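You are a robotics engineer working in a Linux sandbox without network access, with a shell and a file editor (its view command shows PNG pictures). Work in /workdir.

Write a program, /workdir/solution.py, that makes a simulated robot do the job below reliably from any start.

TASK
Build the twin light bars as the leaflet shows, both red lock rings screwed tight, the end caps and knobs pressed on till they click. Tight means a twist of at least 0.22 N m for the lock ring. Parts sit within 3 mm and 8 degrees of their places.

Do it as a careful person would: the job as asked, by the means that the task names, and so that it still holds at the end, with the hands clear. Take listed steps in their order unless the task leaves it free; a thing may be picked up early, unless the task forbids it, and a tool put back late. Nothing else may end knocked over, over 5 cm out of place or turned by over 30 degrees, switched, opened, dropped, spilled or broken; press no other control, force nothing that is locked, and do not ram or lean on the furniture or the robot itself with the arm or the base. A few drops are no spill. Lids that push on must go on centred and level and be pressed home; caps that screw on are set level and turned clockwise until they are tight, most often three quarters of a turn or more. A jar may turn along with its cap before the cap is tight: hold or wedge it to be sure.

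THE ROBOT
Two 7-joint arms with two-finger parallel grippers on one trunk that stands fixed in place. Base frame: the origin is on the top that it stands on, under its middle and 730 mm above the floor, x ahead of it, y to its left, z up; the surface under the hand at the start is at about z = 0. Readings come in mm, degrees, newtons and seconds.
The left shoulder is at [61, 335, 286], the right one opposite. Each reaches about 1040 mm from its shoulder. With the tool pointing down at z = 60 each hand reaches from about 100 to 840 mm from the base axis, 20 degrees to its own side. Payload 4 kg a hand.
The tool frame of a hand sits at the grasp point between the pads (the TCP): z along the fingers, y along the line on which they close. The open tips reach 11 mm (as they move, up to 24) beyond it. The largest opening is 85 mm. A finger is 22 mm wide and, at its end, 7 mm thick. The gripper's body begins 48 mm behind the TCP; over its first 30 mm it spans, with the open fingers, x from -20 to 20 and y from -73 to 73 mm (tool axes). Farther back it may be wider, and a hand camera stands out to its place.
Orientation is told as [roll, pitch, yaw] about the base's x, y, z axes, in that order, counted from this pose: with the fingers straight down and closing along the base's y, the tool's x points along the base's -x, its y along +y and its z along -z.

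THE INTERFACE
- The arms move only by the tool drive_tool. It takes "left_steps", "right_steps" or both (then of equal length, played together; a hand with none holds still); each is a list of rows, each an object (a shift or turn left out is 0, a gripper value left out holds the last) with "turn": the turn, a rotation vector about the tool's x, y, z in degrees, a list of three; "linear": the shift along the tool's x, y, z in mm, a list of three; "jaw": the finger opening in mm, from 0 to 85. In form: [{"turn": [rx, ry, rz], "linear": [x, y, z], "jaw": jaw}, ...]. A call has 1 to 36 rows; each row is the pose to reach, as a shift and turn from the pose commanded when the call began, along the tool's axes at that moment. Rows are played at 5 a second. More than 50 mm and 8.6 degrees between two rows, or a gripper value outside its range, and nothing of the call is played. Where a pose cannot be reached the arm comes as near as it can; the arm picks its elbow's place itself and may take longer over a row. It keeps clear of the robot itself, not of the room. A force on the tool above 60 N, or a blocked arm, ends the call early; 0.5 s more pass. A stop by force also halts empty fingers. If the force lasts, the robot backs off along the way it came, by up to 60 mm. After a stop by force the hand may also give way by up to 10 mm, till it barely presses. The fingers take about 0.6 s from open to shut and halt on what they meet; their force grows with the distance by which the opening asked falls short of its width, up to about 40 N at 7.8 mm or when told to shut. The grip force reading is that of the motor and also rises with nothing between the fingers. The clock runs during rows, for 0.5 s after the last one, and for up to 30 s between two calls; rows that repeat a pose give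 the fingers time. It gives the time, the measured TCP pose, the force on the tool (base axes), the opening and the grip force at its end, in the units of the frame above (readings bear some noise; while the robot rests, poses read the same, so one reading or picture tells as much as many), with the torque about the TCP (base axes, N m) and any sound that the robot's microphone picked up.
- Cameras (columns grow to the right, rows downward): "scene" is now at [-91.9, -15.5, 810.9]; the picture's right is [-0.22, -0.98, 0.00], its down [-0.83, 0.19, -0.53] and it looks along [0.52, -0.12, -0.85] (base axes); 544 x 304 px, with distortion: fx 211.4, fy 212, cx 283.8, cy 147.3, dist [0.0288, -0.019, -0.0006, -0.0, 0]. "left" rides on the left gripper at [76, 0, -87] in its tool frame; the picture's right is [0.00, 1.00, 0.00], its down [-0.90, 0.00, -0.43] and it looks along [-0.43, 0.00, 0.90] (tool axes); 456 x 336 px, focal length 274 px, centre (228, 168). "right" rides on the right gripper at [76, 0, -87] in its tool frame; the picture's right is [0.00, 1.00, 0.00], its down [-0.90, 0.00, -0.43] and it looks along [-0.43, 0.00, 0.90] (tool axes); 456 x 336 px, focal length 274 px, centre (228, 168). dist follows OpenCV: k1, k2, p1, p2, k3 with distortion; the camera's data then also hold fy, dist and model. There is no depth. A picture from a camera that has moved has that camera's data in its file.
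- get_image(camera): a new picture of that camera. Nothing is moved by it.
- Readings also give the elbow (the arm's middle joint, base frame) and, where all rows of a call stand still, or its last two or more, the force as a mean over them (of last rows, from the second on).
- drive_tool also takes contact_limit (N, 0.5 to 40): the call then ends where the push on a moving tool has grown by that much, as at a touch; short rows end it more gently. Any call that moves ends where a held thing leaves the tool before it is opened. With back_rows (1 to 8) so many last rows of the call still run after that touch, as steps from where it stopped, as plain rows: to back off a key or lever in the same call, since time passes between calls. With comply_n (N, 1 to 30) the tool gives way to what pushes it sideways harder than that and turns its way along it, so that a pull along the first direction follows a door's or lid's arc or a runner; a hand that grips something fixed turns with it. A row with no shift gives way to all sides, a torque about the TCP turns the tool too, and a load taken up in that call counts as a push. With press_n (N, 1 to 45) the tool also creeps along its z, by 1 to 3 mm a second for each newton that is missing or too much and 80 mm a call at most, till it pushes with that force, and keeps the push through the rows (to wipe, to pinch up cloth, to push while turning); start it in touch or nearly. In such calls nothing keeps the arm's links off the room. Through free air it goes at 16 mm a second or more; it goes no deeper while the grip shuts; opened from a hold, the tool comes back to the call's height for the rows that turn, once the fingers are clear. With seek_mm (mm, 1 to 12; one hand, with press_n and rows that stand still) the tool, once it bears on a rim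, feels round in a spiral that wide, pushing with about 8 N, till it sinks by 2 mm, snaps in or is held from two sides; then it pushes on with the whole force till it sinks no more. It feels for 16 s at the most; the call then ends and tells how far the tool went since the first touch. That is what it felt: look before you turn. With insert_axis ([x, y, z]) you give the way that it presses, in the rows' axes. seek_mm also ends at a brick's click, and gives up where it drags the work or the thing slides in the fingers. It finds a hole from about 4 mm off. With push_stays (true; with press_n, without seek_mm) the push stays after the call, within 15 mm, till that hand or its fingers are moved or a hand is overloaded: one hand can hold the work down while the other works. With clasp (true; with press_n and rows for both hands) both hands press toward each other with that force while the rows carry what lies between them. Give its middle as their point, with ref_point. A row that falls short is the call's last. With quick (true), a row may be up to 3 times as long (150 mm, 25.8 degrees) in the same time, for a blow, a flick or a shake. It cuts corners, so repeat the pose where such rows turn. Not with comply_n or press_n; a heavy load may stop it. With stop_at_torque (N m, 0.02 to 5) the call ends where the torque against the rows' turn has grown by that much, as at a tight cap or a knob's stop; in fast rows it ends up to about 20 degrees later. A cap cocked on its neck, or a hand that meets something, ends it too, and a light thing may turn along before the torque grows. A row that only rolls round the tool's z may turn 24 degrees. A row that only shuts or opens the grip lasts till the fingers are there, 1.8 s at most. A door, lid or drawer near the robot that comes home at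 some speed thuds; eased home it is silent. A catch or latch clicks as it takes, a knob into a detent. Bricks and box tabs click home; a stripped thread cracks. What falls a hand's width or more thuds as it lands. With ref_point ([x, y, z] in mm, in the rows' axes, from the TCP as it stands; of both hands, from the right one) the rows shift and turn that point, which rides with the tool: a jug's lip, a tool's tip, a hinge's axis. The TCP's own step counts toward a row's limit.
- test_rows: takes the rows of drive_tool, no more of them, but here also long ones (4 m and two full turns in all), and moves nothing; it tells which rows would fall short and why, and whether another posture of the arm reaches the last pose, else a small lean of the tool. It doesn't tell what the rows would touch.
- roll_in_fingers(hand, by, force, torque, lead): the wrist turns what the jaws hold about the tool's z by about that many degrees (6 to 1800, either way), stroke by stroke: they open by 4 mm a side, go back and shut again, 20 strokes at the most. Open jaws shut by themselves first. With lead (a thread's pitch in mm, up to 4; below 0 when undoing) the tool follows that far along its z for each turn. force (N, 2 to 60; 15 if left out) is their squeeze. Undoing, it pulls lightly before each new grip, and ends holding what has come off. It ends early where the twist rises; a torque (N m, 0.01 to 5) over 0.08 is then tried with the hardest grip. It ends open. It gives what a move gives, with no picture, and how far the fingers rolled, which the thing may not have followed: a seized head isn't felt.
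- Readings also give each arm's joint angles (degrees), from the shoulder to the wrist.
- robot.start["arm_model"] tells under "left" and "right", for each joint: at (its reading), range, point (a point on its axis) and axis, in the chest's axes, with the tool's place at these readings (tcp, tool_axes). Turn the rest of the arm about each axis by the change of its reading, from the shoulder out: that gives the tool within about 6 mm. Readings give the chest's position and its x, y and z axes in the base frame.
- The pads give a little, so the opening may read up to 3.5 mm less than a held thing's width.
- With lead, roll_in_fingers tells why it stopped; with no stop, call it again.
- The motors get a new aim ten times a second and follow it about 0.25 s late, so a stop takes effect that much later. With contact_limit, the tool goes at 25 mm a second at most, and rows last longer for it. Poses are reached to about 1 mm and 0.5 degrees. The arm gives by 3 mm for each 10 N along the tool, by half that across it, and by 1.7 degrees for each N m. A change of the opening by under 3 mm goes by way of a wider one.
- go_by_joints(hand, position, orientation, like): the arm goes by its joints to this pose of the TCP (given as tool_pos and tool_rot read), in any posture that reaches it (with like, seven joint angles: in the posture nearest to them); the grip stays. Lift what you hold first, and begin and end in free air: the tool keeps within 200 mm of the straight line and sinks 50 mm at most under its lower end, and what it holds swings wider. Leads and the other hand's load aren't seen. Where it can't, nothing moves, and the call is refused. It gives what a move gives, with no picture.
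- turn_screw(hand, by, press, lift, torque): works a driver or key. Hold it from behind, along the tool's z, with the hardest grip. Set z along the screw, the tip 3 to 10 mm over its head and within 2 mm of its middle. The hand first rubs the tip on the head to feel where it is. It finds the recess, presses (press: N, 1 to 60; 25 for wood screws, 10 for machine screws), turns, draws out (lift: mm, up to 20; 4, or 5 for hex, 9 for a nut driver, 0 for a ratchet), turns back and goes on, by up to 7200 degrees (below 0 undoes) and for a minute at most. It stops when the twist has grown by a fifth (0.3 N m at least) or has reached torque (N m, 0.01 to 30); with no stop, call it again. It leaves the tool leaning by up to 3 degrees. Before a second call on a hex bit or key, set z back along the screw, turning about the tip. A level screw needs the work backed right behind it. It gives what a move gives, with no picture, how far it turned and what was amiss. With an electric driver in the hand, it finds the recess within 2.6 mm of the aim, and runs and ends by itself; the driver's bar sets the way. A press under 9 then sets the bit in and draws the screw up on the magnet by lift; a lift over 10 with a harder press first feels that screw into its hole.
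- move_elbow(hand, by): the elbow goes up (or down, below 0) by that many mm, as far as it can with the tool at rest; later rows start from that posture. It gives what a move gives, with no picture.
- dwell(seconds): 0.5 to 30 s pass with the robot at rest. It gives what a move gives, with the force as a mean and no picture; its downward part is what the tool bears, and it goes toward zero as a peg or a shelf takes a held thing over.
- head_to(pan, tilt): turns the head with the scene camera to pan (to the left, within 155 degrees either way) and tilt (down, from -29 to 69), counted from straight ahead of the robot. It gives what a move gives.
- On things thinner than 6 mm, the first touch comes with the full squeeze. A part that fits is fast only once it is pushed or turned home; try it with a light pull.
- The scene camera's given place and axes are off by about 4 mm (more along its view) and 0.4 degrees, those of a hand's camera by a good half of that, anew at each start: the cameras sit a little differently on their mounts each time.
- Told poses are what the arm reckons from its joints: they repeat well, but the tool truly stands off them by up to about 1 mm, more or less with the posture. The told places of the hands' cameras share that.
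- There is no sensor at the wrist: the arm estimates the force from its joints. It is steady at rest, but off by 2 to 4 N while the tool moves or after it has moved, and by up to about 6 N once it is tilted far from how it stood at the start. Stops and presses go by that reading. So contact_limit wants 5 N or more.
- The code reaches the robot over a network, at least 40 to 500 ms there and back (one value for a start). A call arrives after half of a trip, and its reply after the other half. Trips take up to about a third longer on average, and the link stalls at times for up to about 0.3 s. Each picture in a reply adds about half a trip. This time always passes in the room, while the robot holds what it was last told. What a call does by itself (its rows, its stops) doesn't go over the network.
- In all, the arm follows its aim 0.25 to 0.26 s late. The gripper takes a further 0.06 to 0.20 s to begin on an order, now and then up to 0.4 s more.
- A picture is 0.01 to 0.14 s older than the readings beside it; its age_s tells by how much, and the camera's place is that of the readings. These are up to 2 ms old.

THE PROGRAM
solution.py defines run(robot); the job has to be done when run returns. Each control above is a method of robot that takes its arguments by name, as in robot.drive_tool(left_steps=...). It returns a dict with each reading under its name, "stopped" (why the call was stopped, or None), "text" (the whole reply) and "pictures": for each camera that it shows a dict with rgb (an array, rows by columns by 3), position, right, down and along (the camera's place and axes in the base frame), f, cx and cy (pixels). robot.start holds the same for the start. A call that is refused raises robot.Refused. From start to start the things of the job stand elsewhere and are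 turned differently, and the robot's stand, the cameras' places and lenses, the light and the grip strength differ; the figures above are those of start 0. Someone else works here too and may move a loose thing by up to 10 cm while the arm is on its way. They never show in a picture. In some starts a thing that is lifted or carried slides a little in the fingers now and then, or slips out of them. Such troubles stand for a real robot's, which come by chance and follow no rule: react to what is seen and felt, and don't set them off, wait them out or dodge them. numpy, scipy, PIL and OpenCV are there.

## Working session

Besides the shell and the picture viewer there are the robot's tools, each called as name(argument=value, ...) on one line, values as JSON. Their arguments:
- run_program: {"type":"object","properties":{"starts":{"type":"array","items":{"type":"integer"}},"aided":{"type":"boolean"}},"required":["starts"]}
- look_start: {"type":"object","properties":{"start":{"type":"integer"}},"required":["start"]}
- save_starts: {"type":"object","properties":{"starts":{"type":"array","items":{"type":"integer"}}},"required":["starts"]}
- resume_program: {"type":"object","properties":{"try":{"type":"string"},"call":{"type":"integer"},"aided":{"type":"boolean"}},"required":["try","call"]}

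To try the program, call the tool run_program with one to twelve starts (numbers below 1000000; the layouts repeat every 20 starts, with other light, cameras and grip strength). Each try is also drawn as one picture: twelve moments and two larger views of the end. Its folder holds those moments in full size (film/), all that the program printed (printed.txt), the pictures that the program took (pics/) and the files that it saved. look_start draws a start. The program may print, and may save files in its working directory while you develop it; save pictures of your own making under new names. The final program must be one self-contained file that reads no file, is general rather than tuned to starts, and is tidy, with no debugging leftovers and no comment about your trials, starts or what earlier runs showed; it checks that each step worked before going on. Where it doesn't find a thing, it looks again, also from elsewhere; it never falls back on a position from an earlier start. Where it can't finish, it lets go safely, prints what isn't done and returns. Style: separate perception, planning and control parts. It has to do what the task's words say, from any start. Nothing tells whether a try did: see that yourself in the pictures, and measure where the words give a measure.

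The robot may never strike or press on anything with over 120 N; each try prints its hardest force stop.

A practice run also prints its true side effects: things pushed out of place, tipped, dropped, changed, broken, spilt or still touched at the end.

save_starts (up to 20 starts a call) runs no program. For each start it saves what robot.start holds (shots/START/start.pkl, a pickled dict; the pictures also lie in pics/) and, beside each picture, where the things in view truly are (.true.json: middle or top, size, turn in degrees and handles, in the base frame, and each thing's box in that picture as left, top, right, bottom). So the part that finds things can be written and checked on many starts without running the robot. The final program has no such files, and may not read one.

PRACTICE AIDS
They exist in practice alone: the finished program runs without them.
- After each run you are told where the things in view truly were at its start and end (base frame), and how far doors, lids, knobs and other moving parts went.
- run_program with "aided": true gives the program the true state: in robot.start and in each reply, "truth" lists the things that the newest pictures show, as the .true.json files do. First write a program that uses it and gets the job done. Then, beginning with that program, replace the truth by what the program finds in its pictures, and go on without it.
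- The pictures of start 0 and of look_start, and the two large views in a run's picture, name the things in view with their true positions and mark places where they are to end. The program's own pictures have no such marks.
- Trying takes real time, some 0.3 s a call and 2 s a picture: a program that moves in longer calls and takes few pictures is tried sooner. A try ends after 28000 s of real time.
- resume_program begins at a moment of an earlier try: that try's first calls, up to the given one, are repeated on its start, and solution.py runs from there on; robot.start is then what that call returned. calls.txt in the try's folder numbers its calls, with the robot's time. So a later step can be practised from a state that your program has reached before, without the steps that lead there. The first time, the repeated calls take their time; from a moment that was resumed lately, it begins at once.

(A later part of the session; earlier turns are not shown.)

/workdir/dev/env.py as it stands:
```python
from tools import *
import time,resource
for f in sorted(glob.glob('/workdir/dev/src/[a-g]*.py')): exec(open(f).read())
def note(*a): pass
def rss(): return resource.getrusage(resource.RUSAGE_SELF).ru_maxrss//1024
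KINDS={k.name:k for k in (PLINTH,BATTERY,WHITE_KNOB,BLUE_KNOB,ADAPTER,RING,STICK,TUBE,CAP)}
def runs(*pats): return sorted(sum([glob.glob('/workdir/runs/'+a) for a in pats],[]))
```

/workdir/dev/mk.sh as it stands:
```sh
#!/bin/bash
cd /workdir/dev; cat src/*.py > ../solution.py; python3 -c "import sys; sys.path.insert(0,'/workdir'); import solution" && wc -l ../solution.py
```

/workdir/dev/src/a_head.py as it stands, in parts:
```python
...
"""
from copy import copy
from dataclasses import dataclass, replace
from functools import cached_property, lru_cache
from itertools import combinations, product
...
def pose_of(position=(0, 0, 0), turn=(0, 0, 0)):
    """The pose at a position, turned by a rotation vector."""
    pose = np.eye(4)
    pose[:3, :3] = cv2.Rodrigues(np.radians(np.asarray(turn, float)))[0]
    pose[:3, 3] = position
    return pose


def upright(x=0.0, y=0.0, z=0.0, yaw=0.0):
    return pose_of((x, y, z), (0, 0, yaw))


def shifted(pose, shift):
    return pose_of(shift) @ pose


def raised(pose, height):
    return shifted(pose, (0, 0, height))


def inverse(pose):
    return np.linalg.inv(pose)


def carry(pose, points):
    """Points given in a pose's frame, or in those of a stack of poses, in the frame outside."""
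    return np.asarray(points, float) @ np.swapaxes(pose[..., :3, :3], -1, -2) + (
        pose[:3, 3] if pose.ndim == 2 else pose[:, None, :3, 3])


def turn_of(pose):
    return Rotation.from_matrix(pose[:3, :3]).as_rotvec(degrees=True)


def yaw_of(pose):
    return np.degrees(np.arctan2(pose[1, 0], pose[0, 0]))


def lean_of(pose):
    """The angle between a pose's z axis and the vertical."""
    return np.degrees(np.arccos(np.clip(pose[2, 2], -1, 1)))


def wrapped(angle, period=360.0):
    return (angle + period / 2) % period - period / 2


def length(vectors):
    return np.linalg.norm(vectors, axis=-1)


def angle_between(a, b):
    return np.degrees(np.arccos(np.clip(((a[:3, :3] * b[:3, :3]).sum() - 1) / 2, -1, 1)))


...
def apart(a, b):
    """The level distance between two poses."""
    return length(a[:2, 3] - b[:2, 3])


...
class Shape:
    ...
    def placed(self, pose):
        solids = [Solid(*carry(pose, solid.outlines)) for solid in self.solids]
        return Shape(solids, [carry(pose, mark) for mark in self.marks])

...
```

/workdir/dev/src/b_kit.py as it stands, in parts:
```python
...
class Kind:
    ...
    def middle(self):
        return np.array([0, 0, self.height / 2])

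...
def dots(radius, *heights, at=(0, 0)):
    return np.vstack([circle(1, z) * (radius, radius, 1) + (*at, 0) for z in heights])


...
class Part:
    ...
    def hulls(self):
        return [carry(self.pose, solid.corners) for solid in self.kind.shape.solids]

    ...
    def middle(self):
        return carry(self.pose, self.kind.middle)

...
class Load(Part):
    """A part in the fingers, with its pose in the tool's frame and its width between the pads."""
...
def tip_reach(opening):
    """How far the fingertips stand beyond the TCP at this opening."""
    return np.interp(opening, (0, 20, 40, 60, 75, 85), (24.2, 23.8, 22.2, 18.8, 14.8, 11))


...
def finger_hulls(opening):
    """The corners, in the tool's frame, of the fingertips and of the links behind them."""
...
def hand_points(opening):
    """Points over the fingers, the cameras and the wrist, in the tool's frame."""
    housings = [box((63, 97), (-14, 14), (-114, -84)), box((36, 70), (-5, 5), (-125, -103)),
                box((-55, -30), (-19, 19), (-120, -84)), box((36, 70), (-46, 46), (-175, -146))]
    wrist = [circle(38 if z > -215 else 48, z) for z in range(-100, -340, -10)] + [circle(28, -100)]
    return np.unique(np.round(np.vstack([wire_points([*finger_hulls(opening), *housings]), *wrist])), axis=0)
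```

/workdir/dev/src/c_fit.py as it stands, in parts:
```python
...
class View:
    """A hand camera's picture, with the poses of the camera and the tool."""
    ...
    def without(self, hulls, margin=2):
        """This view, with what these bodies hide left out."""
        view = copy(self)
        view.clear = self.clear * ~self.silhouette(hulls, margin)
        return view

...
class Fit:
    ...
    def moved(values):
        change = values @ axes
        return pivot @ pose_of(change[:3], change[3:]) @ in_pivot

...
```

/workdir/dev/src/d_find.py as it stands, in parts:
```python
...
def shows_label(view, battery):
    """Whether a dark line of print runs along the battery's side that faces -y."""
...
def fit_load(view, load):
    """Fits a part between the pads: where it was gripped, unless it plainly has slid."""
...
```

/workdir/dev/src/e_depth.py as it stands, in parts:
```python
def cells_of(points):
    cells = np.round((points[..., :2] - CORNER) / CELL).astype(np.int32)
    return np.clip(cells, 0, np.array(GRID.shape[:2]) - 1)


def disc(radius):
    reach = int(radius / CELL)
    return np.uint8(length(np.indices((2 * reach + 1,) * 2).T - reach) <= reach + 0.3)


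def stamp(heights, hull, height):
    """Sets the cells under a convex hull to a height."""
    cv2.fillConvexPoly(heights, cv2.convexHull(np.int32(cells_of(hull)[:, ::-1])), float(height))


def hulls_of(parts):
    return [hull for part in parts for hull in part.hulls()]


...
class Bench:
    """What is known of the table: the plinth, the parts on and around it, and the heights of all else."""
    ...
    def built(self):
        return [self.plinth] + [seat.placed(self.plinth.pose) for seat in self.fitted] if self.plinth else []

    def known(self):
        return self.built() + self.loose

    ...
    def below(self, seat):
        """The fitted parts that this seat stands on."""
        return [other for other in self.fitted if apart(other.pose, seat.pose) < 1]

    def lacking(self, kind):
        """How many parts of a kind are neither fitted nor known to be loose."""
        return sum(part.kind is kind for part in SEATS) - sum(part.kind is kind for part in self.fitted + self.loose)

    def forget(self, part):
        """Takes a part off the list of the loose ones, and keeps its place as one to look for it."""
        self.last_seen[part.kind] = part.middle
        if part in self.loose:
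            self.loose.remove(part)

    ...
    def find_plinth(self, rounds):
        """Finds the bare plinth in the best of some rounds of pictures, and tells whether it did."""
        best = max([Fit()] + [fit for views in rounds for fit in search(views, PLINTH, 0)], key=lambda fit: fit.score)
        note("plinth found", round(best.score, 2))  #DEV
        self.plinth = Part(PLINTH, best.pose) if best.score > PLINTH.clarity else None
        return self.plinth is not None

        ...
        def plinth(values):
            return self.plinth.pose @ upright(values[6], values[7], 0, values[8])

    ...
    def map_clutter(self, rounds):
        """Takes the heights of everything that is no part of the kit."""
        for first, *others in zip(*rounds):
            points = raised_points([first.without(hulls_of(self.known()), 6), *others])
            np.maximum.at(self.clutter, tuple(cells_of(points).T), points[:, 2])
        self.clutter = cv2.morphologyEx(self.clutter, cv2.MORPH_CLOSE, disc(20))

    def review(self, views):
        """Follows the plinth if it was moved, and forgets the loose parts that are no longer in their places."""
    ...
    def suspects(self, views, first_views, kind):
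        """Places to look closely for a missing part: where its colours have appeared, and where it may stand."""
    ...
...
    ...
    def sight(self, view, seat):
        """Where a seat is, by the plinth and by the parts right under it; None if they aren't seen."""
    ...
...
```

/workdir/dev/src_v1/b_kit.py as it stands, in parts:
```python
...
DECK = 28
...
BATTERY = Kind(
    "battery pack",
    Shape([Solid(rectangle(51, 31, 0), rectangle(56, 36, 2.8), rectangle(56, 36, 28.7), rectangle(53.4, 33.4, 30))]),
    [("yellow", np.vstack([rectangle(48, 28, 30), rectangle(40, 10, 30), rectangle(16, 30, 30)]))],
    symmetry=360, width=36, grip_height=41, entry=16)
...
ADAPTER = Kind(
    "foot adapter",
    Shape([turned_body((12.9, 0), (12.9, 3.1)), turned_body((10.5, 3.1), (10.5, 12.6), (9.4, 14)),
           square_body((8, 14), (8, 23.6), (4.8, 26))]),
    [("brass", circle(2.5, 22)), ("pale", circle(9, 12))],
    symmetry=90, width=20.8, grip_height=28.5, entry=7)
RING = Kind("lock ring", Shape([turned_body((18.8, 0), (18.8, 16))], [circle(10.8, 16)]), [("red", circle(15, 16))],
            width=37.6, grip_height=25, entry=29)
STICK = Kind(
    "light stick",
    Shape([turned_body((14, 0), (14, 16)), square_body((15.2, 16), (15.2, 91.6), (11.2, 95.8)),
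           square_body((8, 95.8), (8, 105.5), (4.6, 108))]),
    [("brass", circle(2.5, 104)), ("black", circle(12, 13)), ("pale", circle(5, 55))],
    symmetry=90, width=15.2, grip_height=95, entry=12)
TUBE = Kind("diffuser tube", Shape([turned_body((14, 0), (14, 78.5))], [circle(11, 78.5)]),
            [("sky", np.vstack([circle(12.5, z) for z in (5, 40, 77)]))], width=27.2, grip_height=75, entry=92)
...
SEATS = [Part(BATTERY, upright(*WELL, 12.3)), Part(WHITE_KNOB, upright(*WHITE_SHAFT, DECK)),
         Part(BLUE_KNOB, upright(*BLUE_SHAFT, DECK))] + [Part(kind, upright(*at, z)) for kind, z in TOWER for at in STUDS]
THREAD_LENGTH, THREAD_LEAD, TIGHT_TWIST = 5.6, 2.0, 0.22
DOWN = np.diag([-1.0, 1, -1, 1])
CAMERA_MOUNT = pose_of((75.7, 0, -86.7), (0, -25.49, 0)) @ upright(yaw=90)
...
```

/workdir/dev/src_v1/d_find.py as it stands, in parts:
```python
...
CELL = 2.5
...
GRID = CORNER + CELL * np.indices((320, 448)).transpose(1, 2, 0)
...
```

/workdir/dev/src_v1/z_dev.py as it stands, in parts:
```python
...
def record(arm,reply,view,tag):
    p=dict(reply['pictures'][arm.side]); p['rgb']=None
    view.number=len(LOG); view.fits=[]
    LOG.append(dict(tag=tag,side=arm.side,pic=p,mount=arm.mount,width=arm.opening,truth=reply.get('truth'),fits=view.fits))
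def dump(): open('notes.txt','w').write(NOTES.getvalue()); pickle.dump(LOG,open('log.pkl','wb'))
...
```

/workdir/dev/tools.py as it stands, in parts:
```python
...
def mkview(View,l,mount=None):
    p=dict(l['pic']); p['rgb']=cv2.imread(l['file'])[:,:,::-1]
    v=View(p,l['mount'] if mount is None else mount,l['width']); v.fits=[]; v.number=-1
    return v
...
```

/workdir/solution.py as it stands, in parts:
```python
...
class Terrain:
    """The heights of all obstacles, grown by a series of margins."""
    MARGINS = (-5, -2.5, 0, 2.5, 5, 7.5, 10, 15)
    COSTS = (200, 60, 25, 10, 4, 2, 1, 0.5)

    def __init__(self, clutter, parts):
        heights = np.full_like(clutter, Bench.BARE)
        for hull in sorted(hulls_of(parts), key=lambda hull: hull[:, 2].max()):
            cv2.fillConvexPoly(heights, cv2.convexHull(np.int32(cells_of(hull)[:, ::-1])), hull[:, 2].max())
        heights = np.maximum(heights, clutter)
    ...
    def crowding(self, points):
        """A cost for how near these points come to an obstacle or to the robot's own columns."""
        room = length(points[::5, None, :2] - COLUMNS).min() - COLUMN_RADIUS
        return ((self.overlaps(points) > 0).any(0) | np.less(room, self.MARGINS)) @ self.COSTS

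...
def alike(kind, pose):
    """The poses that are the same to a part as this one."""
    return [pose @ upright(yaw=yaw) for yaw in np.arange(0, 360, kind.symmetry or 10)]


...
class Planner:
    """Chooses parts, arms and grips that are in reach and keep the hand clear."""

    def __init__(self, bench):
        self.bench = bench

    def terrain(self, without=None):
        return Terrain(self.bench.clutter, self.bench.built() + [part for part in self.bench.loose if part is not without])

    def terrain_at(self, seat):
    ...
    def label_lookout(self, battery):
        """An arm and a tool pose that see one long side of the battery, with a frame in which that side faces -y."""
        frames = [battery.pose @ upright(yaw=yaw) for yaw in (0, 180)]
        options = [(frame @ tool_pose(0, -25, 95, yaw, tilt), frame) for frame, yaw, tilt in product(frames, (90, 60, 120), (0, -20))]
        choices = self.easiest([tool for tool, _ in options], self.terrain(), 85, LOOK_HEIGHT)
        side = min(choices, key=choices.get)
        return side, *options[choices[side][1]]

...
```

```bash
        """The share of a supposed part that lies within things already known."""
        points = carry(part.pose, np.vstack([points for _, points in part.kind.patches]))
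        inside = [solid.contains(carry(inverse(other.pose), points))
                  for other in self.known() for solid in other.kind.shape.solids]
        return np.any(inside, axis=0).mean()

    def identify(self, views, kind, spot):
        """Looks for a part that lies in any way near a spot, and lists it as loose if it is there."""
        reach = int((45 + kind.extent) / CELL)
        window = GRID[tuple(slice(max(cell - reach, 0), cell + reach) for cell in cells_of(spot))]
        for place in likely_spots(views, kind.patches[0], LEVELS, window)[:6]:
            poses = tumbled_guesses(views, kind, place)
            if len(poses) == 0 or self.overlap(Part(kind, poses[0])) > 0.6:
                continue
            fit = fit_tumbled([unblocked(view, Part(kind, poses[0]), self.known()) for view in views], kind, poses)
            part = Part(kind, fit.pose)
            if kind is TUBE and lean_of(part.pose) > 90:
                part.pose = part.pose @ turned_about(kind.middle, (180, 0, 0))
            note("identify", kind.name, part.middle, "lean", round(lean_of(part.pose)), round(fit.support, 2), round(fit.colour, 2), "overlap", round(self.overlap(part), 2), round(fit.score, 2))  #DEV
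            if fit.score > 0.85 * kind.clarity and self.overlap(part) < 0.3 and len(showing(views, part)) > 1:
                if part.stands:
                    part.pose = upright(*part.middle[:2], 0, yaw_of(part.pose))
                for view in views: view.fits.append((kind.name, part.pose))  #DEV
                for hull in part.hulls():
                    stamp(self.clutter, hull, self.BARE)
                self.loose.append(part)
                return True
        return False

    def locate(self, view, part):
        """Brings a loose part's pose up to date, and tells how well it is seen: from 1 up, plainly."""
        fit = settle([unblocked(view, part, self.known())], part, play=90 if part.stands else 6)
        plainness = fit.score / (part.kind.clarity * (0.8 if part.stands else 0.6))
        if part.kind is ADAPTER and part.stands:
            peg = fit_pose([view], PEG, fit.pose, (0.5, 0.5, 0, 0, 0, 8), reaches=(2, 2, 1.5, 1.5, 1.5))
            fit.pose = upright(*fit.pose[:3, 3], yaw_of(peg.pose))
        note("locate", part.kind.name, fit.pose[:3, 3], fit.pose[:2, 3] - part.pose[:2, 3], round(angle_between(fit.pose, part.pose)), round(fit.score, 2))  #DEV
        view.fits.append((part.kind.name, fit.pose))  #DEV
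        if plainness > 1:
            part.pose = fit.pose
        return plainness

    def sight(self, view, seat):
        """Where a seat is, by the plinth and by the parts right under it; None if they aren't seen."""
        view = unblocked(view, self.plinth, self.loose)
        fit = fit_pose([view], self.assembly().kind.shape, self.plinth.pose, (3, 3, 0, 0, 0, 1))
        note("plinth", fit.pose[:2, 3] - self.plinth.pose[:2, 3], round(yaw_of(fit.pose), 2), round(fit.support, 2))  #DEV
        view.fits.append(("plinth", fit.pose))  #DEV
        if fit.support < 0.35:
            return None
        self.plinth.pose = fit.pose
        if self.below(seat):
            fit = fit_pose([view], shape_of(self.below(seat)[-2:]), fit.pose, (1, 1, 0, 0, 0, 0), reaches=(3, 2, 1.5, 1.5))
            note("tower", fit.pose[:2, 3] - self.plinth.pose[:2, 3], round(fit.support, 2))  #DEV
            view.fits += [(p.kind.name, fit.pose @ p.pose) for p in self.below(seat)[-2:]]  #DEV
        return fit.pose @ seat.pose if fit.support > 0.3 else None

    def gap_on(self, view, seat):
        """How far the part on a seat stands over its place; infinite if it isn't seen there."""
        place = self.plinth.pose @ seat.pose
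        fits = [fit_part([view], Part(seat.kind, raised(place, gap)), (0.3, 0.3, 3, 0, 0, 0), (4, 3, 2, 2, 1.5))
                for gap in (0, 5, 10)]
        best = max(fits, key=lambda fit: fit.support)
        note("seated", best.pose[:3, 3] - place[:3, 3], round(best.colour, 2), round(best.support, 2))  #DEV
        view.fits.append((seat.kind.name, best.pose))  #DEV
        return best.pose[2, 3] - place[2, 3] if best.support > 0.35 else np.inf

    def adopt(self, seat):
        """Counts a part as fitted that has come to rest on this seat by itself."""
        for part in self.loose:
            offset = inverse(self.plinth.pose @ seat.pose) @ part.pose
            play = THREAD_LENGTH if seat.kind is RING else seat.kind.entry / 2 * seat.kind.clicks
            if part.kind is seat.kind and length(offset[:2, 3]) < 3 and lean_of(offset) < 8 and -4 < offset[2, 3] < play + 3:
                self.loose.remove(part)
                self.fitted.append(seat)
                return
E
```

```text
(no output)
```

```bash
cd /workdir/dev; cat > src/f_reach.py <<'E'


# =============================================================================
# Planning
# =============================================================================

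SIDES = {"left": 1, "right": -1}
SHOULDER = np.array([60.0, 330, 286])
COLUMNS, COLUMN_RADIUS = np.array([(60, 330), (0, 0), (60, -330)]), 62
UPPER_ARM, FOREARM, WRIST_TO_TCP = 421.0, 314.5, 309.5

# Tool poses (x, y, z, yaw, tilt) of the left arm; the right arm's are their mirror images.
LOOKOUTS = ((340, 270, 310, 125, -10), (290, 40, 310, 140, -10), (400, 170, 310, 80, 0), (440, 210, 310, 25, 0),
            (440, 60, 380, 10, -25), (330, 80, 310, 0, 0))
STEREO_STEPS = ((0, 0), (45, 0), (0, -45))
PARKED, PARKED_JOINTS = (380, 470, 370, 120, 0), [-88, 21, -88, 90, 21, 89, 60]


def tool_pose(x, y, z, yaw, tilt=0.0):
    """The tool pointing down, then tilted about its closing line (camera upward)."""
    return upright(x, y, z, yaw) @ pose_of(turn=(0, tilt, 0)) @ DOWN


def own_side(side, x, y, z, yaw, tilt):
    return tool_pose(x, SIDES[side] * y, z, SIDES[side] * yaw, tilt)


def shoulder_of(side):
    return SHOULDER * (1, SIDES[side], 1)


def wrist_of(tool):
    return tool[:3, 3] - WRIST_TO_TCP * tool[:3, 2]


class Posture:
    """An arm with its elbow up and its tool at a pose."""

    def __init__(self, side, tool):
        self.wrist = wrist_of(tool)
        line = self.wrist - shoulder_of(side)
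        self.span = length(line)
        line /= self.span
        level = length(line[:2])
        ahead = np.array([line[0], line[1], 0]) / level
        self.out = SIDES[side] * np.array([-ahead[1], ahead[0], 0])
        self.up = (0, 0, level) - line[2] * ahead
        span = min(max(self.span, 150), 730)
        along = (UPPER_ARM ** 2 - FOREARM ** 2 + span ** 2) / (2 * span)
        upper_arm = along * line + np.sqrt(UPPER_ARM ** 2 - along ** 2) * self.up
        self.elbow = shoulder_of(side) + upper_arm
        self.lead = upper_arm @ ahead  # near zero, the shoulder may flip over
        forearm = (self.wrist - self.elbow) / length(self.wrist - self.elbow)
        in_tool = forearm @ tool[:3, :3]
        inward = forearm[2] * ahead - (0, 0, forearm @ ahead)
        self.bend, self.roll, self.twist = np.degrees(np.arctan2(
            (length(in_tool[:2]), -SIDES[side] * in_tool[1], tool[:3, 2] @ self.out),
            (in_tool[2], in_tool[0], tool[:3, 2] @ inward)))

    def swivel(self, elbow):
        """The angle by which an elbow has swung outward from the raised one."""
        return np.degrees(np.arctan2((elbow - self.wrist) @ self.out, (elbow - self.wrist) @ self.up))

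    def strain(self):
        """A cost for how near the arm is to its limits; infinite beyond them."""
        used = np.array([(self.span - 660) / 60, (300 - self.span) / 45, (90 - self.lead) / 130, (self.bend - 98) / 16,
                         (20 - self.bend) / 21, (abs(self.roll) - 120) / 48, (abs(self.twist) - 90) / 50]).clip(0)
        return 2 * used @ used + self.span / 1000 + abs(self.roll) / 500 if used.max() < 1 else np.inf

    def forearm_points(self):
        return (np.linspace(self.wrist, self.elbow, 8)[:, None] + dots(45, -25)).reshape(-1, 3)


def lean_and_yaw(tool):
    """Splits a tool's orientation into a turn about the vertical and a lean after it."""
    axis = np.cross(tool[:3, 2], (0, 0, 1))
    lean = axis / (length(axis) + 1e-12) * lean_of(tool @ DOWN)
    return lean, yaw_of(pose_of(turn=-lean) @ tool @ DOWN)


def line_between(start, goal, stride, full_turns=0):
    """Poses from start to goal, at most a stride and a row's turn apart."""
    (lean, yaw), (end_lean, end_yaw) = lean_and_yaw(start), lean_and_yaw(goal)
    shift, turn = goal[:3, 3] - start[:3, 3], wrapped(end_yaw - yaw) + 360 * full_turns
    count = int(max(length(shift) / stride, (abs(turn) + length(end_lean - lean)) / 8.3)) + 1
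    return [pose_of(start[:3, 3] + share * shift, lean + share * (end_lean - lean))
            @ upright(yaw=yaw + share * turn) @ DOWN for share in np.arange(1, count + 1) / count]


def route_between(side, start, goal):
    """A way to the goal that keeps the wrist off its stops and goes round the arm's own column."""
    def end_roll(poses):
        return abs(np.unwrap([Posture(side, pose).roll for pose in poses], period=360)[-1])

    def radial(pose):
        return (wrist_of(pose) - shoulder_of(side)) * (1, 1, 0)

    least = min(length(radial(start)), length(radial(goal)), 380)
    routes = [[start] + [shifted(pose, radial(pose) * max(least / length(radial(pose)) - 1, 0))
                         for pose in line_between(start, goal, 32, turns)] for turns in (0, 1, -1)]
    return min(routes, key=lambda route: end_roll(route) + len(route))
E
cat > src/g_plan.py <<'E'


class Terrain:
    """The heights of all obstacles, grown by a series of margins."""
    MARGINS = (-5, -2.5, 0, 2.5, 5, 7.5, 10, 15)
    COSTS = (200, 60, 25, 10, 4, 2, 1, 0.5)
    OVER_ALL_PARTS = DECK + STICK.height + 8

    def __init__(self, clutter, parts):
        self.heights = np.full_like(clutter, Bench.BARE)
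        for hull in sorted(hulls_of(parts), key=lambda hull: hull[:, 2].max()):
            stamp(self.heights, hull, hull[:, 2].max())
        self.heights = np.maximum(self.heights, clutter)
        self.layers = np.dstack([(cv2.dilate if margin > 0 else cv2.erode)(self.heights, disc(abs(margin))) + margin
                                 for margin in self.MARGINS])

    def overlaps(self, points):
        return self.layers[tuple(cells_of(points).T)] - points[:, 2:]

    def crowding(self, points):
        """A cost for how near these points come to an obstacle or to the robot's own columns."""
        room = length(points[::5, None, :2] - COLUMNS).min() - COLUMN_RADIUS
        return ((self.overlaps(points) > 0).any(0) | np.less(room, self.MARGINS)) @ self.COSTS

    def blocks(self, points):
        return (self.heights[tuple(cells_of(points).T)] > points[:, 2]).any()

    def way(self, side, start, goal, openings, load=None):
        """Poses that take a hand and its load to the goal in an arch over everything.

        An empty hand stays higher than any part could stand, as parts may have been moved.
        """
        points = np.vstack([hand_points(round(opening)) for opening in openings] + ([load.points] if load else []))
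        floor = 15 if load or apart(start, goal) < 30 else self.OVER_ALL_PARTS
        route = route_between(side, start, goal)
        bodies = [carry(pose, points) for pose in route]
        lifts = [max(self.overlaps(body)[:, -1].max(), floor - body[:, 2].min()) for body in bodies]
        needed = ndimage.maximum_filter1d([pose[2, 3] + lift for pose, lift in zip(route, lifts)], 5)
        arch = np.minimum(np.maximum.accumulate(needed), np.maximum.accumulate(needed[::-1])[::-1])
        corners = [start] + [raised(pose, max(height - pose[2, 3], 0)) for pose, height in zip(route, arch)] + [goal]
        return [pose for a, b in zip(corners, corners[1:]) for pose in line_between(a, b, 34 if apart(a, b) > 0.1 else 20)]


LOOK_HEIGHT, HOVER_GAP, HOVER_BACK = 50, 20, 25
PICK_SLACK, TIGHT_SLACK = 16, 8
MOST_LEAN, TIP_GAP = 62, 1.5
DETOUR_COST, FAILURE_COST = 15, 30


def grip_on(kind, yaw=0, tilt=0):
    """The usual grip of an upright part, with the pads as deep at any tilt of the tool."""
    pinch = tip_reach(kind.width) - 4
    lowest = 4 * np.cos(np.radians(tilt)) + 11 * abs(np.sin(np.radians(tilt)))
    tool = tool_pose(0, 0, kind.grip_height - pinch - 4 + lowest, yaw, tilt) @ pose_of((0, 0, -pinch))
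    return Load(kind, inverse(tool), kind.width)


@lru_cache
def all_grips(kind):
    """Every way to hold a part, across its axis or by its ends, each with a cost for how slight it is."""
    pinches = [(tool_pose(0, 0, z, yaw, tilt), width) for z, yaw, width in kind.holds for tilt in range(0, 360, 15)]
    if kind.height < WIDE_OPEN - 5:
        pinches += [(pose_of(kind.middle, (turn, 0, 0)) @ tool_pose(0, 0, 0, 0, tilt), kind.height)
                    for turn in (90, -90) for tilt in range(0, kind.symmetry or 1, 90)]
    grips = [(0, grip_on(kind, yaw)) for yaw in (0, 180)]
    for (tool, width), aside, depth in product(pinches, (0, 4, -4), (3, 8)):
        held = inverse(tool @ pose_of((aside, 0, depth - tip_reach(width))))
        if carry(held, kind.shape.corners)[:, 2].min() > -45:
            grips.append(((10 - depth) / 2 + abs(aside) / 8 + width / 30, Load(kind, held, width)))
    return grips


@lru_cache
def spins(step):
    """The turns about z by all multiples of a step."""
    return np.array([upright(yaw=yaw) for yaw in range(0, 360, step)])


def alike(kind, pose):
    """The poses that are the same to a part as this one."""
    return pose @ spins(kind.symmetry or 10)


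def handy(tool):
    """Whether a tool points more or less down and closes more or less on the level."""
    return -tool[2, 2] > np.cos(np.radians(MOST_LEAN)) and abs(tool[2, 1]) < 0.3


def tip_height(tool, opening):
    return carry(tool, finger_hulls(opening)[:2])[..., 2].min()


def ways_down(load):
    """The ways to set a load on the table at the origin, as (cost, its pose), from the cheapest up.

    A squat part may be let go with a slight lean, from which it settles on its base.
    """
    turns = [(0, (0, 0, 0))] + [(DETOUR_COST, turn) for turn in 90 * np.vstack([np.eye(3)[:2], -np.eye(3)[:2]])]
    if load.kind.height <= 30:
        turns += [(4, turn / 5) for _, turn in turns[1:]]
    if load.kind is TUBE:
        turns.append((0, (0, 180, 0)))
    ways = []
    for cost, turn in turns:
        pose = pose_of(turn=turn) @ pose_of(-load.kind.middle)
        pose = raised(pose, -carry(pose, load.kind.shape.corners)[:, 2].min())
        tool = pose @ inverse(load.pose)
        fall = max(TIP_GAP - tip_height(tool, load.width), 0)
        if handy(tool) and fall < 200 / load.kind.height:
            ways.append((cost + fall + lean_of(tool @ DOWN) / 8, raised(pose, fall)))
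    return sorted(ways, key=lambda way: way[0])


@dataclass
class Move:
    """A way to take a part to a goal: the arm, how it holds the part, and the tool's pose at both ends."""
    cost: float = np.inf
    side: str = None
    load: Load = None
    release: np.ndarray = None
    grasp: np.ndarray = None
    part: Part = None
    opening: float = 0  # of the fingers as they come down around the part
    seat: Part = None  # none where the goal is a free spot on the table


class Planner:
    """Chooses parts, arms and grips that are in reach and keep the hand clear."""

    def __init__(self, bench):
        self.bench = bench
        self.failures = []  # (side, tool pose) that did not work out for the present step

    def terrain(self, without=None):
        return Terrain(self.bench.clutter, [part for part in self.bench.known() if part is not without])

    def terrain_at(self, seat):
        """The obstacles around a seat, without what stands on it or under it."""
        bench = self.bench
        beside = [other.placed(bench.plinth.pose) for other in bench.fitted if other not in bench.below(seat)]
        return Terrain(bench.clutter, beside + bench.loose)

    def effort(self, side, tool, terrain, rise):
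        """A cost for an arm to come down to a tool pose and to rise from it again."""
        posture = Posture(side, tool)
        failures = sum(side == other_side and length((tool - other)[:3, 3]) < 40 and angle_between(tool, other) < 25
                       for other_side, other in self.failures)
        return (max(posture.strain(), Posture(side, raised(tool, rise)).strain())
                + FAILURE_COST * failures + 200 * terrain.blocks(posture.forearm_points()))

    def easiest(self, side, tools, terrain, opening, rise=LOOK_HEIGHT, surcharges=0):
        """The cost and the index of the easiest of these poses for an arm to come down to."""
        efforts = np.array([self.effort(side, tool, terrain, rise) for tool in tools]) + surcharges
        best = np.inf, 0
        for index in np.argsort(efforts):
            if efforts[index] < best[0]:
                best = min(best, (efforts[index] + terrain.crowding(carry(tools[index], hand_points(opening))), index))
        return best

    # ---- Moves

    def to_seat(self, seat):
        """The cheapest move of a standing part to this seat."""
        kind, goal, best = seat.kind, self.bench.plinth.pose @ seat.pose, Move()
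        terrains = {part: self.terrain(without=part) for part in self.bench.loose if part.kind is kind and part.stands}
        at_seat, rise, opening = self.terrain_at(seat), kind.entry + HOVER_GAP, kind.width + PICK_SLACK
        yaws = {ADAPTER: range(0, 90, 15), BATTERY: (0, 180)}.get(kind, (0,))
        for tilt, yaw, side in product((0, 10, -10, 20, -20, 30, -30, 40, -40), yaws, SIDES):
            if abs(tilt) / 4 + 1 > best.cost:
                break
            load = grip_on(kind, yaw, tilt)
            releases = alike(kind, goal) @ inverse(load.pose)
            placing, release = self.easiest(side, releases, at_seat, kind.width + TIGHT_SLACK, rise)
            for part, terrain in terrains.items():
                grasps = alike(kind, part.pose) @ inverse(load.pose)
                picking, grasp = self.easiest(side, grasps, terrain, opening, max(goal[2, 3] + rise, 130))
                cost = picking + placing + abs(tilt) / 4 + apart(part.pose, goal) / 200
                if cost < best.cost:
                    best = Move(cost, side, load, releases[release], grasps[grasp], part, opening, seat)
        return best

    def free_spots(self, terrain):
        """A few places in the work area with the most room around them, each with a cost."""
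        room = CELL * ndimage.distance_transform_edt(terrain.heights < 0)
        costs = (80 - room).clip(0) / 10 + length((GRID - (330, 0)) / (100, 200))
        costs[self.bench.work_area == 0] = np.inf
        spots = []
        for _ in range(5):
            cell = np.unravel_index(costs.argmin(), costs.shape)
            spots.append((costs[cell], GRID[cell]))
            costs[length(GRID - GRID[cell]) < 90] = np.inf
        return [(cost - spots[0][0], spot) for cost, spot in spots if cost < np.inf]

    def righting_cost(self, goal, terrain):
        """A cost for taking up a part that lies like this with a leaning tool, so as to stand it up."""
        heading = np.degrees(np.arctan2(goal[1, 2], goal[0, 2]))
        tools = [tool_pose(*goal[:2, 3], 28, heading + turn, tilt) for turn, tilt in ((0, 45), (180, -45))]
        return min(self.easiest(side, tools, terrain, 40)[0] for side in SIDES)

    def landing(self, side, load, terrain, spots, limit=np.inf):
        """The cheapest way under a limit for an arm to set its load down on one of the spots."""
        best = Move(limit)
        for (way_cost, rest), (spot_cost, spot) in product(ways_down(load), spots):
            if way_cost + spot_cost + 1 > best.cost:
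                continue
            goals = upright(*spot) @ spins(30) @ rest
            surcharges = [way_cost + spot_cost + terrain.crowding(Part(load.kind, goal).points)
                          + (self.righting_cost(goal, terrain) if abs(rest[2, 2]) < 0.5 else 0) for goal in goals]
            releases = goals @ inverse(load.pose)
            cost, index = self.easiest(side, releases, terrain, load.width + PICK_SLACK, 130, surcharges)
            if cost < best.cost:
                best = Move(cost, side, load, releases[index])
        return best

    def put_down(self, side, load):
        terrain = self.terrain()
        return self.landing(side, load, terrain, self.free_spots(terrain))

    def set_aside(self, part):
        """The cheapest move of a part to a free spot: upright, or else so that the next move can right it."""
        terrain = self.terrain(without=part)
        spots, options, best = self.free_spots(terrain), [], Move()
        poses = part.pose @ spins(part.kind.symmetry if part.kind.symmetry and part.stands or part.kind is BATTERY else 15)
        for slightness, load in all_grips(part.kind):
            grasps = [tool for tool in poses @ inverse(load.pose) if handy(tool) and tip_height(tool, load.width) > TIP_GAP]
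            ways = ways_down(load) if grasps else []
            if ways:
                costs = [slightness + lean_of(tool @ DOWN) / 8 + 10 * abs(tool[2, 1]) for tool in grasps]
                options.append((min(costs) + ways[0][0], ways[0][0], load, grasps, costs))
        for (least, way_cost, load, grasps, costs), side in product(sorted(options, key=lambda option: option[0]), SIDES):
            if least + 3 > best.cost:
                break
            opening = min(load.width + TIGHT_SLACK + 2, WIDE_OPEN)
            picking, grasp = self.easiest(side, grasps, terrain, opening, 130, costs)
            move = self.landing(side, load, terrain, spots, best.cost - picking - 1) if picking < np.inf else Move()
            if move.side:
                best = replace(move, cost=picking + move.cost, grasp=grasps[grasp], part=part, opening=opening)
        return best

    def next_move(self, seat):
        """The move that serves this seat best; parts that have fallen are stood up first."""
        strays = sorted((part for part in self.bench.loose if not part.stands), key=lambda part: -part.middle[2])
        for part in strays:
            move = self.set_aside(part)
            if move.side:
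                return move
        moves = [self.to_seat(seat)]
        if moves[0].cost > 3 * DETOUR_COST:
            detours = [self.set_aside(part) for part in self.bench.loose if part.kind is seat.kind]
            moves += [replace(move, cost=move.cost + 2 * DETOUR_COST) for move in detours]
        return min(moves, key=lambda move: move.cost)

    # ---- Places to look and to work from

    def close_lookouts(self, spot):
        """An arm, and tool poses from which its camera sees a spot from near by and from all sides."""
        terrain = self.terrain()
        floor = DECK + 30 + max(kind.height * (self.bench.lacking(kind) > 0) for kind in KINDS)
        plans = {side: [] for side in SIDES}
        for quarter in range(0, 360, 90):
            tools, costs = [], []
            for turn, (slant, tilt), distance in product((0, -30, 30), ((35, 0), (35, -20), (15, 0), (15, 20)),
                                                         (180, 220, 280, 360, 440)):
                tool = tool_pose(0, 0, 0, quarter + turn, tilt)
                eye = carry(tool_pose(*spot, quarter + turn, -slant), (0, 0, -distance))
                tools.append(shifted(tool, eye - (tool @ CAMERA_MOUNT)[:3, 3]))
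                hidden = terrain.blocks(np.linspace(spot, eye, 60)[8:])
                costs.append(distance / 50 + abs(turn) / 60 - slant / 20 + 8 * hidden + 99 * (tools[-1][2, 3] < floor))
            for side, plan in plans.items():
                cost, index = self.easiest(side, tools, terrain, WIDE_OPEN, 20, costs)
                plan += [(cost - 20, tools[index])] if cost < 20 else []
        side = min(plans, key=lambda side: sum(cost for cost, _ in plans[side]))
        return side, sorted((tool for _, tool in plans[side]), key=lambda tool: Posture(side, tool).roll)

    def label_lookout(self, battery):
        """An arm and a tool pose that see one long side of the battery, with a frame in which that side faces -y."""
        options = [(frame @ tool_pose(0, -25, 95, yaw, tilt), frame)
                   for frame, yaw, tilt in product(battery.pose @ spins(180), (90, 60, 120), (0, -20))]
        tools, terrain = [tool for tool, _ in options], self.terrain()
        _, index, side = min((*self.easiest(side, tools, terrain, WIDE_OPEN), side) for side in SIDES)
        return side, *options[index]

    def over_seat(self, seat, near_side):
        """An arm and its easiest grasp from straight above on a part that is on its seat."""
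        tools = alike(seat.kind, self.bench.plinth.pose @ seat.pose) @ inverse(grip_on(seat.kind).pose)
        terrain, opening = self.terrain_at(seat), seat.kind.width + TIGHT_SLACK
        _, index, side = min((*self.easiest(side, tools, terrain, opening, surcharges=3 * (side != near_side)), side)
                             for side in SIDES)
        return side, tools[index]
E
cat > src/h_arm.py <<'E'


# =============================================================================
# Control
# =============================================================================


class Setback(Exception):
    """A step did not go as planned."""


class OutOfReach(Setback):
    """An arm cannot get to a pose from its present posture."""


class Arm:
    """One arm with its gripper and its camera."""

    def __init__(self, robot, side):
        self.robot, self.side = robot, side
        self.mount = CAMERA_MOUNT
        self.load = None
        self.sounds = []
        self.read(robot.start)
        self.aim = self.pose

    def read(self, reply):
        """Takes the readings from a reply, and gives the reason if its call was stopped."""
        def reading(name):
            return np.array(reply[f"{self.side}_{name}"], float)

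        turn = Rotation.from_euler("xyz", reading("tool_rot"), degrees=True).as_rotvec(degrees=True)
        self.pose = pose_of(reading("tool_pos"), turn) @ DOWN
        self.opening, self.joints, self.elbow = float(reading("width")), reading("joint angles"), reading("elbow")
        self.sounds += [line[6:].strip() for line in reply["text"].splitlines() if line.startswith("heard:")]
        if "heard:" in reply["text"] or reply["stopped"] and "changed by as much" not in reply["stopped"]: note("reply", str(reply["stopped"])[:95], self.sounds[-2:], reading("ft_force"))  #DEV
        self.reply = reply  #DEV
        return reply["stopped"]

    def heard(self, sound):
        return any(sound in line for line in self.sounds)

    def holds_load(self):
        return self.load is not None and self.opening > self.load.width - 4

    def rows(self, poses, **more):
        steps = [inverse(self.aim) @ pose for pose in poses]
        return {f"{self.side}_steps": [{"linear": step[:3, 3].tolist(), "turn": turn_of(step).tolist(), **more}
                                       for step in steps]}

    def can_follow(self, *legs):
        """Whether the arm can go through these lists of poses, as far as that can be tested."""
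        skip = sum(map(len, legs)) // 30 + 1
        try:
            reply = self.robot.test_rows(**self.rows([pose for leg in legs for pose in leg[::-skip][::-1]]))
        except self.robot.Refused:
            note("test refused")  #DEV
            return True
        if "fall short" in reply["text"]: note("test", reply["text"][:200].replace("\n", " "))  #DEV
        return "fall short" not in reply["text"]

    def drive(self, poses, jaw=None, **options):
        """Plays the poses as rows, and gives the reason if that was stopped."""
        for first in range(0, len(poses), 36):
            batch = poses[first:first + 36]
            rows = self.rows(batch) if jaw is None else self.rows(batch, jaw=float(min(jaw, WIDE_OPEN)))
            stopped = self.read(self.robot.drive_tool(**rows, **options))
            short = length((self.pose - batch[-1])[:3, 3]) > 8 or angle_between(self.pose, batch[-1]) > 3
            self.aim = self.pose if stopped or short else batch[-1]
            if short and not stopped: note("short", batch[-1][:3, 3], lean_and_yaw(batch[-1]), self.pose[:3, 3], self.joints, [x[:200] for x in self.reply["text"].splitlines() if not x.startswith(("left_", "right_", "chest", "head", "clock"))])  #DEV
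            if self.load and (not self.holds_load() or "left the tool" in str(stopped)):
                raise Setback(f"the {self.load.kind.name} slipped out of the fingers")
            if stopped:
                return stopped
            if short:
                raise OutOfReach(f"the {self.side} arm fell short")
        return None

    def move(self, poses, jaw=None, **options):
        """Plays the poses and comes to rest; any stop is a setback."""
        easing = line_between(([self.aim] + poses)[-2], poses[-1], 7)
        stopped = self.drive(poses[:-1] + easing + poses[-1:], jaw, **options)
        if stopped:
            raise Setback(stopped)

    def slide(self, goal, stride=15, **options):
        """Goes straight to a pose."""
        self.move(line_between(self.aim, goal, stride), **options)

    def rise(self, height):
        """Goes straight up, as far as the arm reaches."""
        with suppress(OutOfReach):
            self.slide(raised(self.aim, height))

    def travel(self, goal, terrain, jaw=None):
        """Goes over all obstacles to the goal."""
        openings = {self.opening, self.opening if jaw is None else jaw}
        self.move(terrain.way(self.side, self.aim, goal, openings, self.load), jaw)

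    def awkward(self):
        """Whether the shoulder, the elbow or the wrist has drifted toward its limits."""
        swivel = Posture(self.side, self.pose).swivel(self.elbow)
        return self.joints[[1, 5]].min() < 6 or np.abs(self.joints[[0, 2, 4]]).max() > 135 or not -45 < swivel < 65

    def unwind(self, pose):
        """Goes by the joints into the usual posture, with the tool pointing down at this pose."""
        with suppress(self.robot.Refused):
            self.read(self.robot.go_by_joints(hand=self.side, position=pose[:3, 3].tolist(),
                                              orientation=[0, 0, float(yaw_of(pose @ DOWN))], like=PARKED_JOINTS))
            self.aim = self.pose
        if self.awkward(): note("unwind failed", self.joints)  #DEV

    def push(self, goal, stride, force):
        """Goes toward a pose till something pushes back with this force."""
        with suppress(OutOfReach):
            self.drive(line_between(self.aim, goal, stride), contact_limit=force)

    def set_jaw(self, opening):
        self.drive([self.aim], opening)

    def let_go(self, slack):
        opening, self.load = self.load.width + slack, None
        self.set_jaw(opening)

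    def look(self, tag=""):
        """Takes a picture; it also tells the tool's pose more finely than the readings do."""
        reply = self.robot.get_image(camera=self.side)
        self.read(reply)
        view = View(reply["pictures"][self.side], self.mount, self.opening)
        self.aim = view.tool
        record(self, reply, view, tag)  #DEV
        return view
E
cat > src/i_build.py <<'E'


class Builder:
    """Does the job step by step, with one arm at a time."""
    TRIES = 12

    def __init__(self, robot):
        self.robot = robot
        self.arms = {side: Arm(robot, side) for side in SIDES}
        self.arm = self.arms["left"]
        self.bench = Bench()
        self.planner = Planner(self.bench)
        self.first_rounds, self.rounds = [], 0
        self.finished = []

    # ---- Getting about

    def go(self, goal, jaw=None):
        self.arm.travel(goal, self.planner.terrain(), jaw)

    def park(self, arm):
        """Takes an arm out of the way and into its usual posture."""
        goal = own_side(arm.side, *PARKED)
        if apart(arm.aim, goal) > 10:
            try:
                arm.travel(goal, self.planner.terrain())
            except OutOfReach:
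                arm.slide(raised(arm.aim, max(goal[2, 3] - arm.aim[2, 3], 0)))
        if np.abs(arm.joints - PARKED_JOINTS).max() > 30 or arm.awkward() or apart(arm.aim, goal) > 10:
            arm.unwind(goal)

    def use(self, side):
        """Makes this arm the working one, in a good posture and with the other one out of its way."""
        for other in SIDES.keys() - {side}:
            self.park(self.arms[other])
        self.arm = self.arms[side]
        if self.arm.awkward():
            self.park(self.arm)

    # ---- Looking around

    def look_from(self, tool, tag=""):
        """A picture from a pose, or from as near to it as the arm comes."""
        with suppress(OutOfReach):
            self.go(tool, WIDE_OPEN)
        return self.arm.look(tag)

    def look_around(self, steps):
        """Rounds of pictures of the whole table: one round for each step aside from the lookouts."""
        rounds = [[] for _ in steps]
        for side in SIDES:
            self.use(side)
            for (x, y, *rest), (views, (dx, dy)) in product(LOOKOUTS, zip(rounds, steps)):
                views.append(self.look_from(own_side(side, x + dx, y + dy, *rest), "survey"))
        return rounds

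    def calibrate(self, side):
        """Finds a camera's true place on its hand by looking at the plinth from several sides."""
        self.use(side)
        x, y = self.bench.plinth.pose[:2, 3]
        tools = [tool_pose(x - 20, y, z, SIDES[side] * yaw) for yaw, z in ((0, 190), (90, 160), (180, 140), (250, 170))]
        mount = self.bench.calibrate([self.look_from(tool, "calib") for tool in tools])
        if mount is None:
            raise Setback("the plinth is not seen clearly")
        self.arm.mount = mount

    def get_bearings(self):
        """Finds the plinth, the cameras' places, the parts and the obstacles; from other places at each try."""
        self.use("right")
        steps = np.add(STEREO_STEPS, (-15 * (self.rounds % 3), 20 * (self.rounds % 2)))
        self.rounds += 1
        rounds = self.look_around(steps)
        if not self.bench.find_plinth(rounds):
            raise Setback("the plinth is not found")
        for side in reversed(SIDES):
            self.calibrate(side)
        for views in rounds:
            for view, (side, _) in zip(views, product(SIDES, LOOKOUTS)):
                view.pose = view.tool @ self.arms[side].mount
        self.bench.take_stock(rounds[0])
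        for view in sum(rounds, []):
            view.cache.clear()
        self.bench.map_clutter(rounds)
        self.first_rounds = list(zip(steps, rounds))
        return True

    def inspect(self, kind, spot):
        """Looks closely for a missing part around a spot, and tells whether it is there."""
        side, tools = self.planner.close_lookouts(spot)
        self.use(side)
        note("inspect", kind.name, spot, side, len(tools))  #DEV
        return len(tools) > 1 and self.bench.identify([self.look_from(tool, "close") for tool in tools], kind, spot)

    def take_stock(self):
        """Checks all parts' places, and searches for the parts that are missing; from other places each time."""
        step, first_views = self.first_rounds[self.rounds % len(self.first_rounds)]
        self.rounds += 1
        views, = self.look_around([step])
        self.bench.review(views)
        for kind in KINDS:
            for spot in self.bench.suspects(views, first_views, kind) if self.bench.lacking(kind) else ():
                if self.bench.lacking(kind):
                    self.inspect(kind, spot)

    # ---- Picking up and putting down

    def locate(self, part, least=1.0, tag=""):
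        """Looks at a loose part and brings its pose up to date; it is a setback if it has gone."""
        if self.bench.locate(self.arm.look(tag), part) < least:
            self.bench.forget(part)
            raise Setback(f"the {part.kind.name} is not where it was")

    def read_label(self, battery):
        """Turns the battery's frame so that its print faces -y, toward the knobs as the leaflet has it."""
        side, lookout, battery.pose = self.planner.label_lookout(battery)
        self.use(side)
        self.planner.failures.append((side, lookout))
        self.go(lookout, WIDE_OPEN)
        self.locate(battery, tag="label")
        self.planner.failures.pop()
        if not shows_label(self.arm.look(), battery.pose):
            battery.pose = battery.pose @ upright(yaw=180)

    def rehearse(self, move):
        """Whether the working arm can make the whole move from its present posture."""
        above, terrain = raised(move.grasp, LOOK_HEIGHT), self.planner.terrain(without=move.part)
        return self.arm.can_follow(terrain.way(move.side, self.arm.aim, above, [move.opening]), [move.grasp],
                                   terrain.way(move.side, move.grasp, move.release, [move.load.width], move.load))

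    def approach(self, seat):
        """Brings an open hand over the next part to move, and gives the move as a close look bears it out."""
        for part in self.bench.loose:
            if part.kind is seat.kind is BATTERY and part.stands:
                self.read_label(part)
        for _ in range(10):
            move = self.planner.next_move(seat)
            if move.side is None:
                raise Setback(f"no {seat.kind.name} is found within reach")
            note("plan", move.part.kind.name, "to seat" if move.seat else "aside", move.side, round(move.cost, 1), move.load.width, move.grasp[:3, 3], lean_and_yaw(move.grasp)[0], round(lean_and_yaw(move.grasp)[1]), move.release[:3, 3], lean_and_yaw(move.release)[0], round(lean_and_yaw(move.release)[1]), "ends at lean", round(lean_of(move.release @ move.load.pose)))  #DEV
            self.use(move.side)
            self.planner.failures.append((move.side, move.grasp))
            if not self.rehearse(move):
                self.planner.failures.append((move.side, move.release))
                continue
            planned = copy(move.part)
            self.go(raised(move.grasp, LOOK_HEIGHT), move.opening)
            self.locate(move.part, tag="above")
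            if length(move.part.middle - planned.middle) < 5 and angle_between(move.part.pose, planned.pose) < 12:
                return replace(move, grasp=move.part.pose @ inverse(planned.pose) @ move.grasp)
            self.planner.failures.pop()
        raise Setback(f"no way is found to take the {seat.kind.name}")

    def pick(self, move):
        """Comes down around the part, notes how it sits between the fingers, and grips it."""
        arm, part, load = self.arm, move.part, copy(move.load)
        arm.slide(raised(move.grasp, LOOK_HEIGHT - 5))
        arm.slide(move.grasp, 5, contact_limit=12)
        self.locate(part, least=0.3, tag="at")
        seen = inverse(arm.aim) @ part.pose
        offset = (seen - load.pose)[:3, 3]
        if part.stands and length(offset) > 5:
            raise Setback(f"the {part.kind.name} has moved")
        load.pose = shifted(load.pose, offset * (1, 0, 1))
        if part.kind is ADAPTER:
            load.pose = load.pose @ upright(yaw=wrapped(yaw_of(inverse(load.pose) @ seen), 90))
        self.bench.forget(part)
        arm.set_jaw(0)
        note("grip", offset, arm.opening, arm.joints)  #DEV
        if not -3.6 < arm.opening - load.width < 2:
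            arm.set_jaw(move.opening)
            raise Setback(f"the {part.kind.name} is not properly in the fingers")
        arm.load = load

    def watch_load(self, tag=""):
        """Takes a picture, brings the load's pose up to date by it, and gives it without the load."""
        view, load = self.arm.look(tag), self.arm.load
        if not self.arm.holds_load():
            raise Setback(f"the {load.kind.name} slipped out of the fingers")
        fit = fit_load(view, load)
        view.fits.append((load.kind.name, fit.pose))  #DEV
        if fit.support > 0.35:
            load.pose = inverse(view.tool) @ fit.pose
        return view.without(load.placed(view.tool).hulls())

    def put_down(self, move):
        """Sets the load gently on the table, and looks how it has come to rest."""
        arm, goal = self.arm, Part(move.load.kind, move.release @ move.load.pose)
        self.planner.failures.append((arm.side, move.release))
        self.go(raised(move.release, HOVER_GAP))
        self.watch_load("aside")
        release = goal.pose @ inverse(arm.load.pose)
        arm.slide(raised(release, 8), 4)
        arm.push(raised(release, -0.5), 1.5, 6)
        arm.let_go(PICK_SLACK)
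        self.bench.forget(goal)
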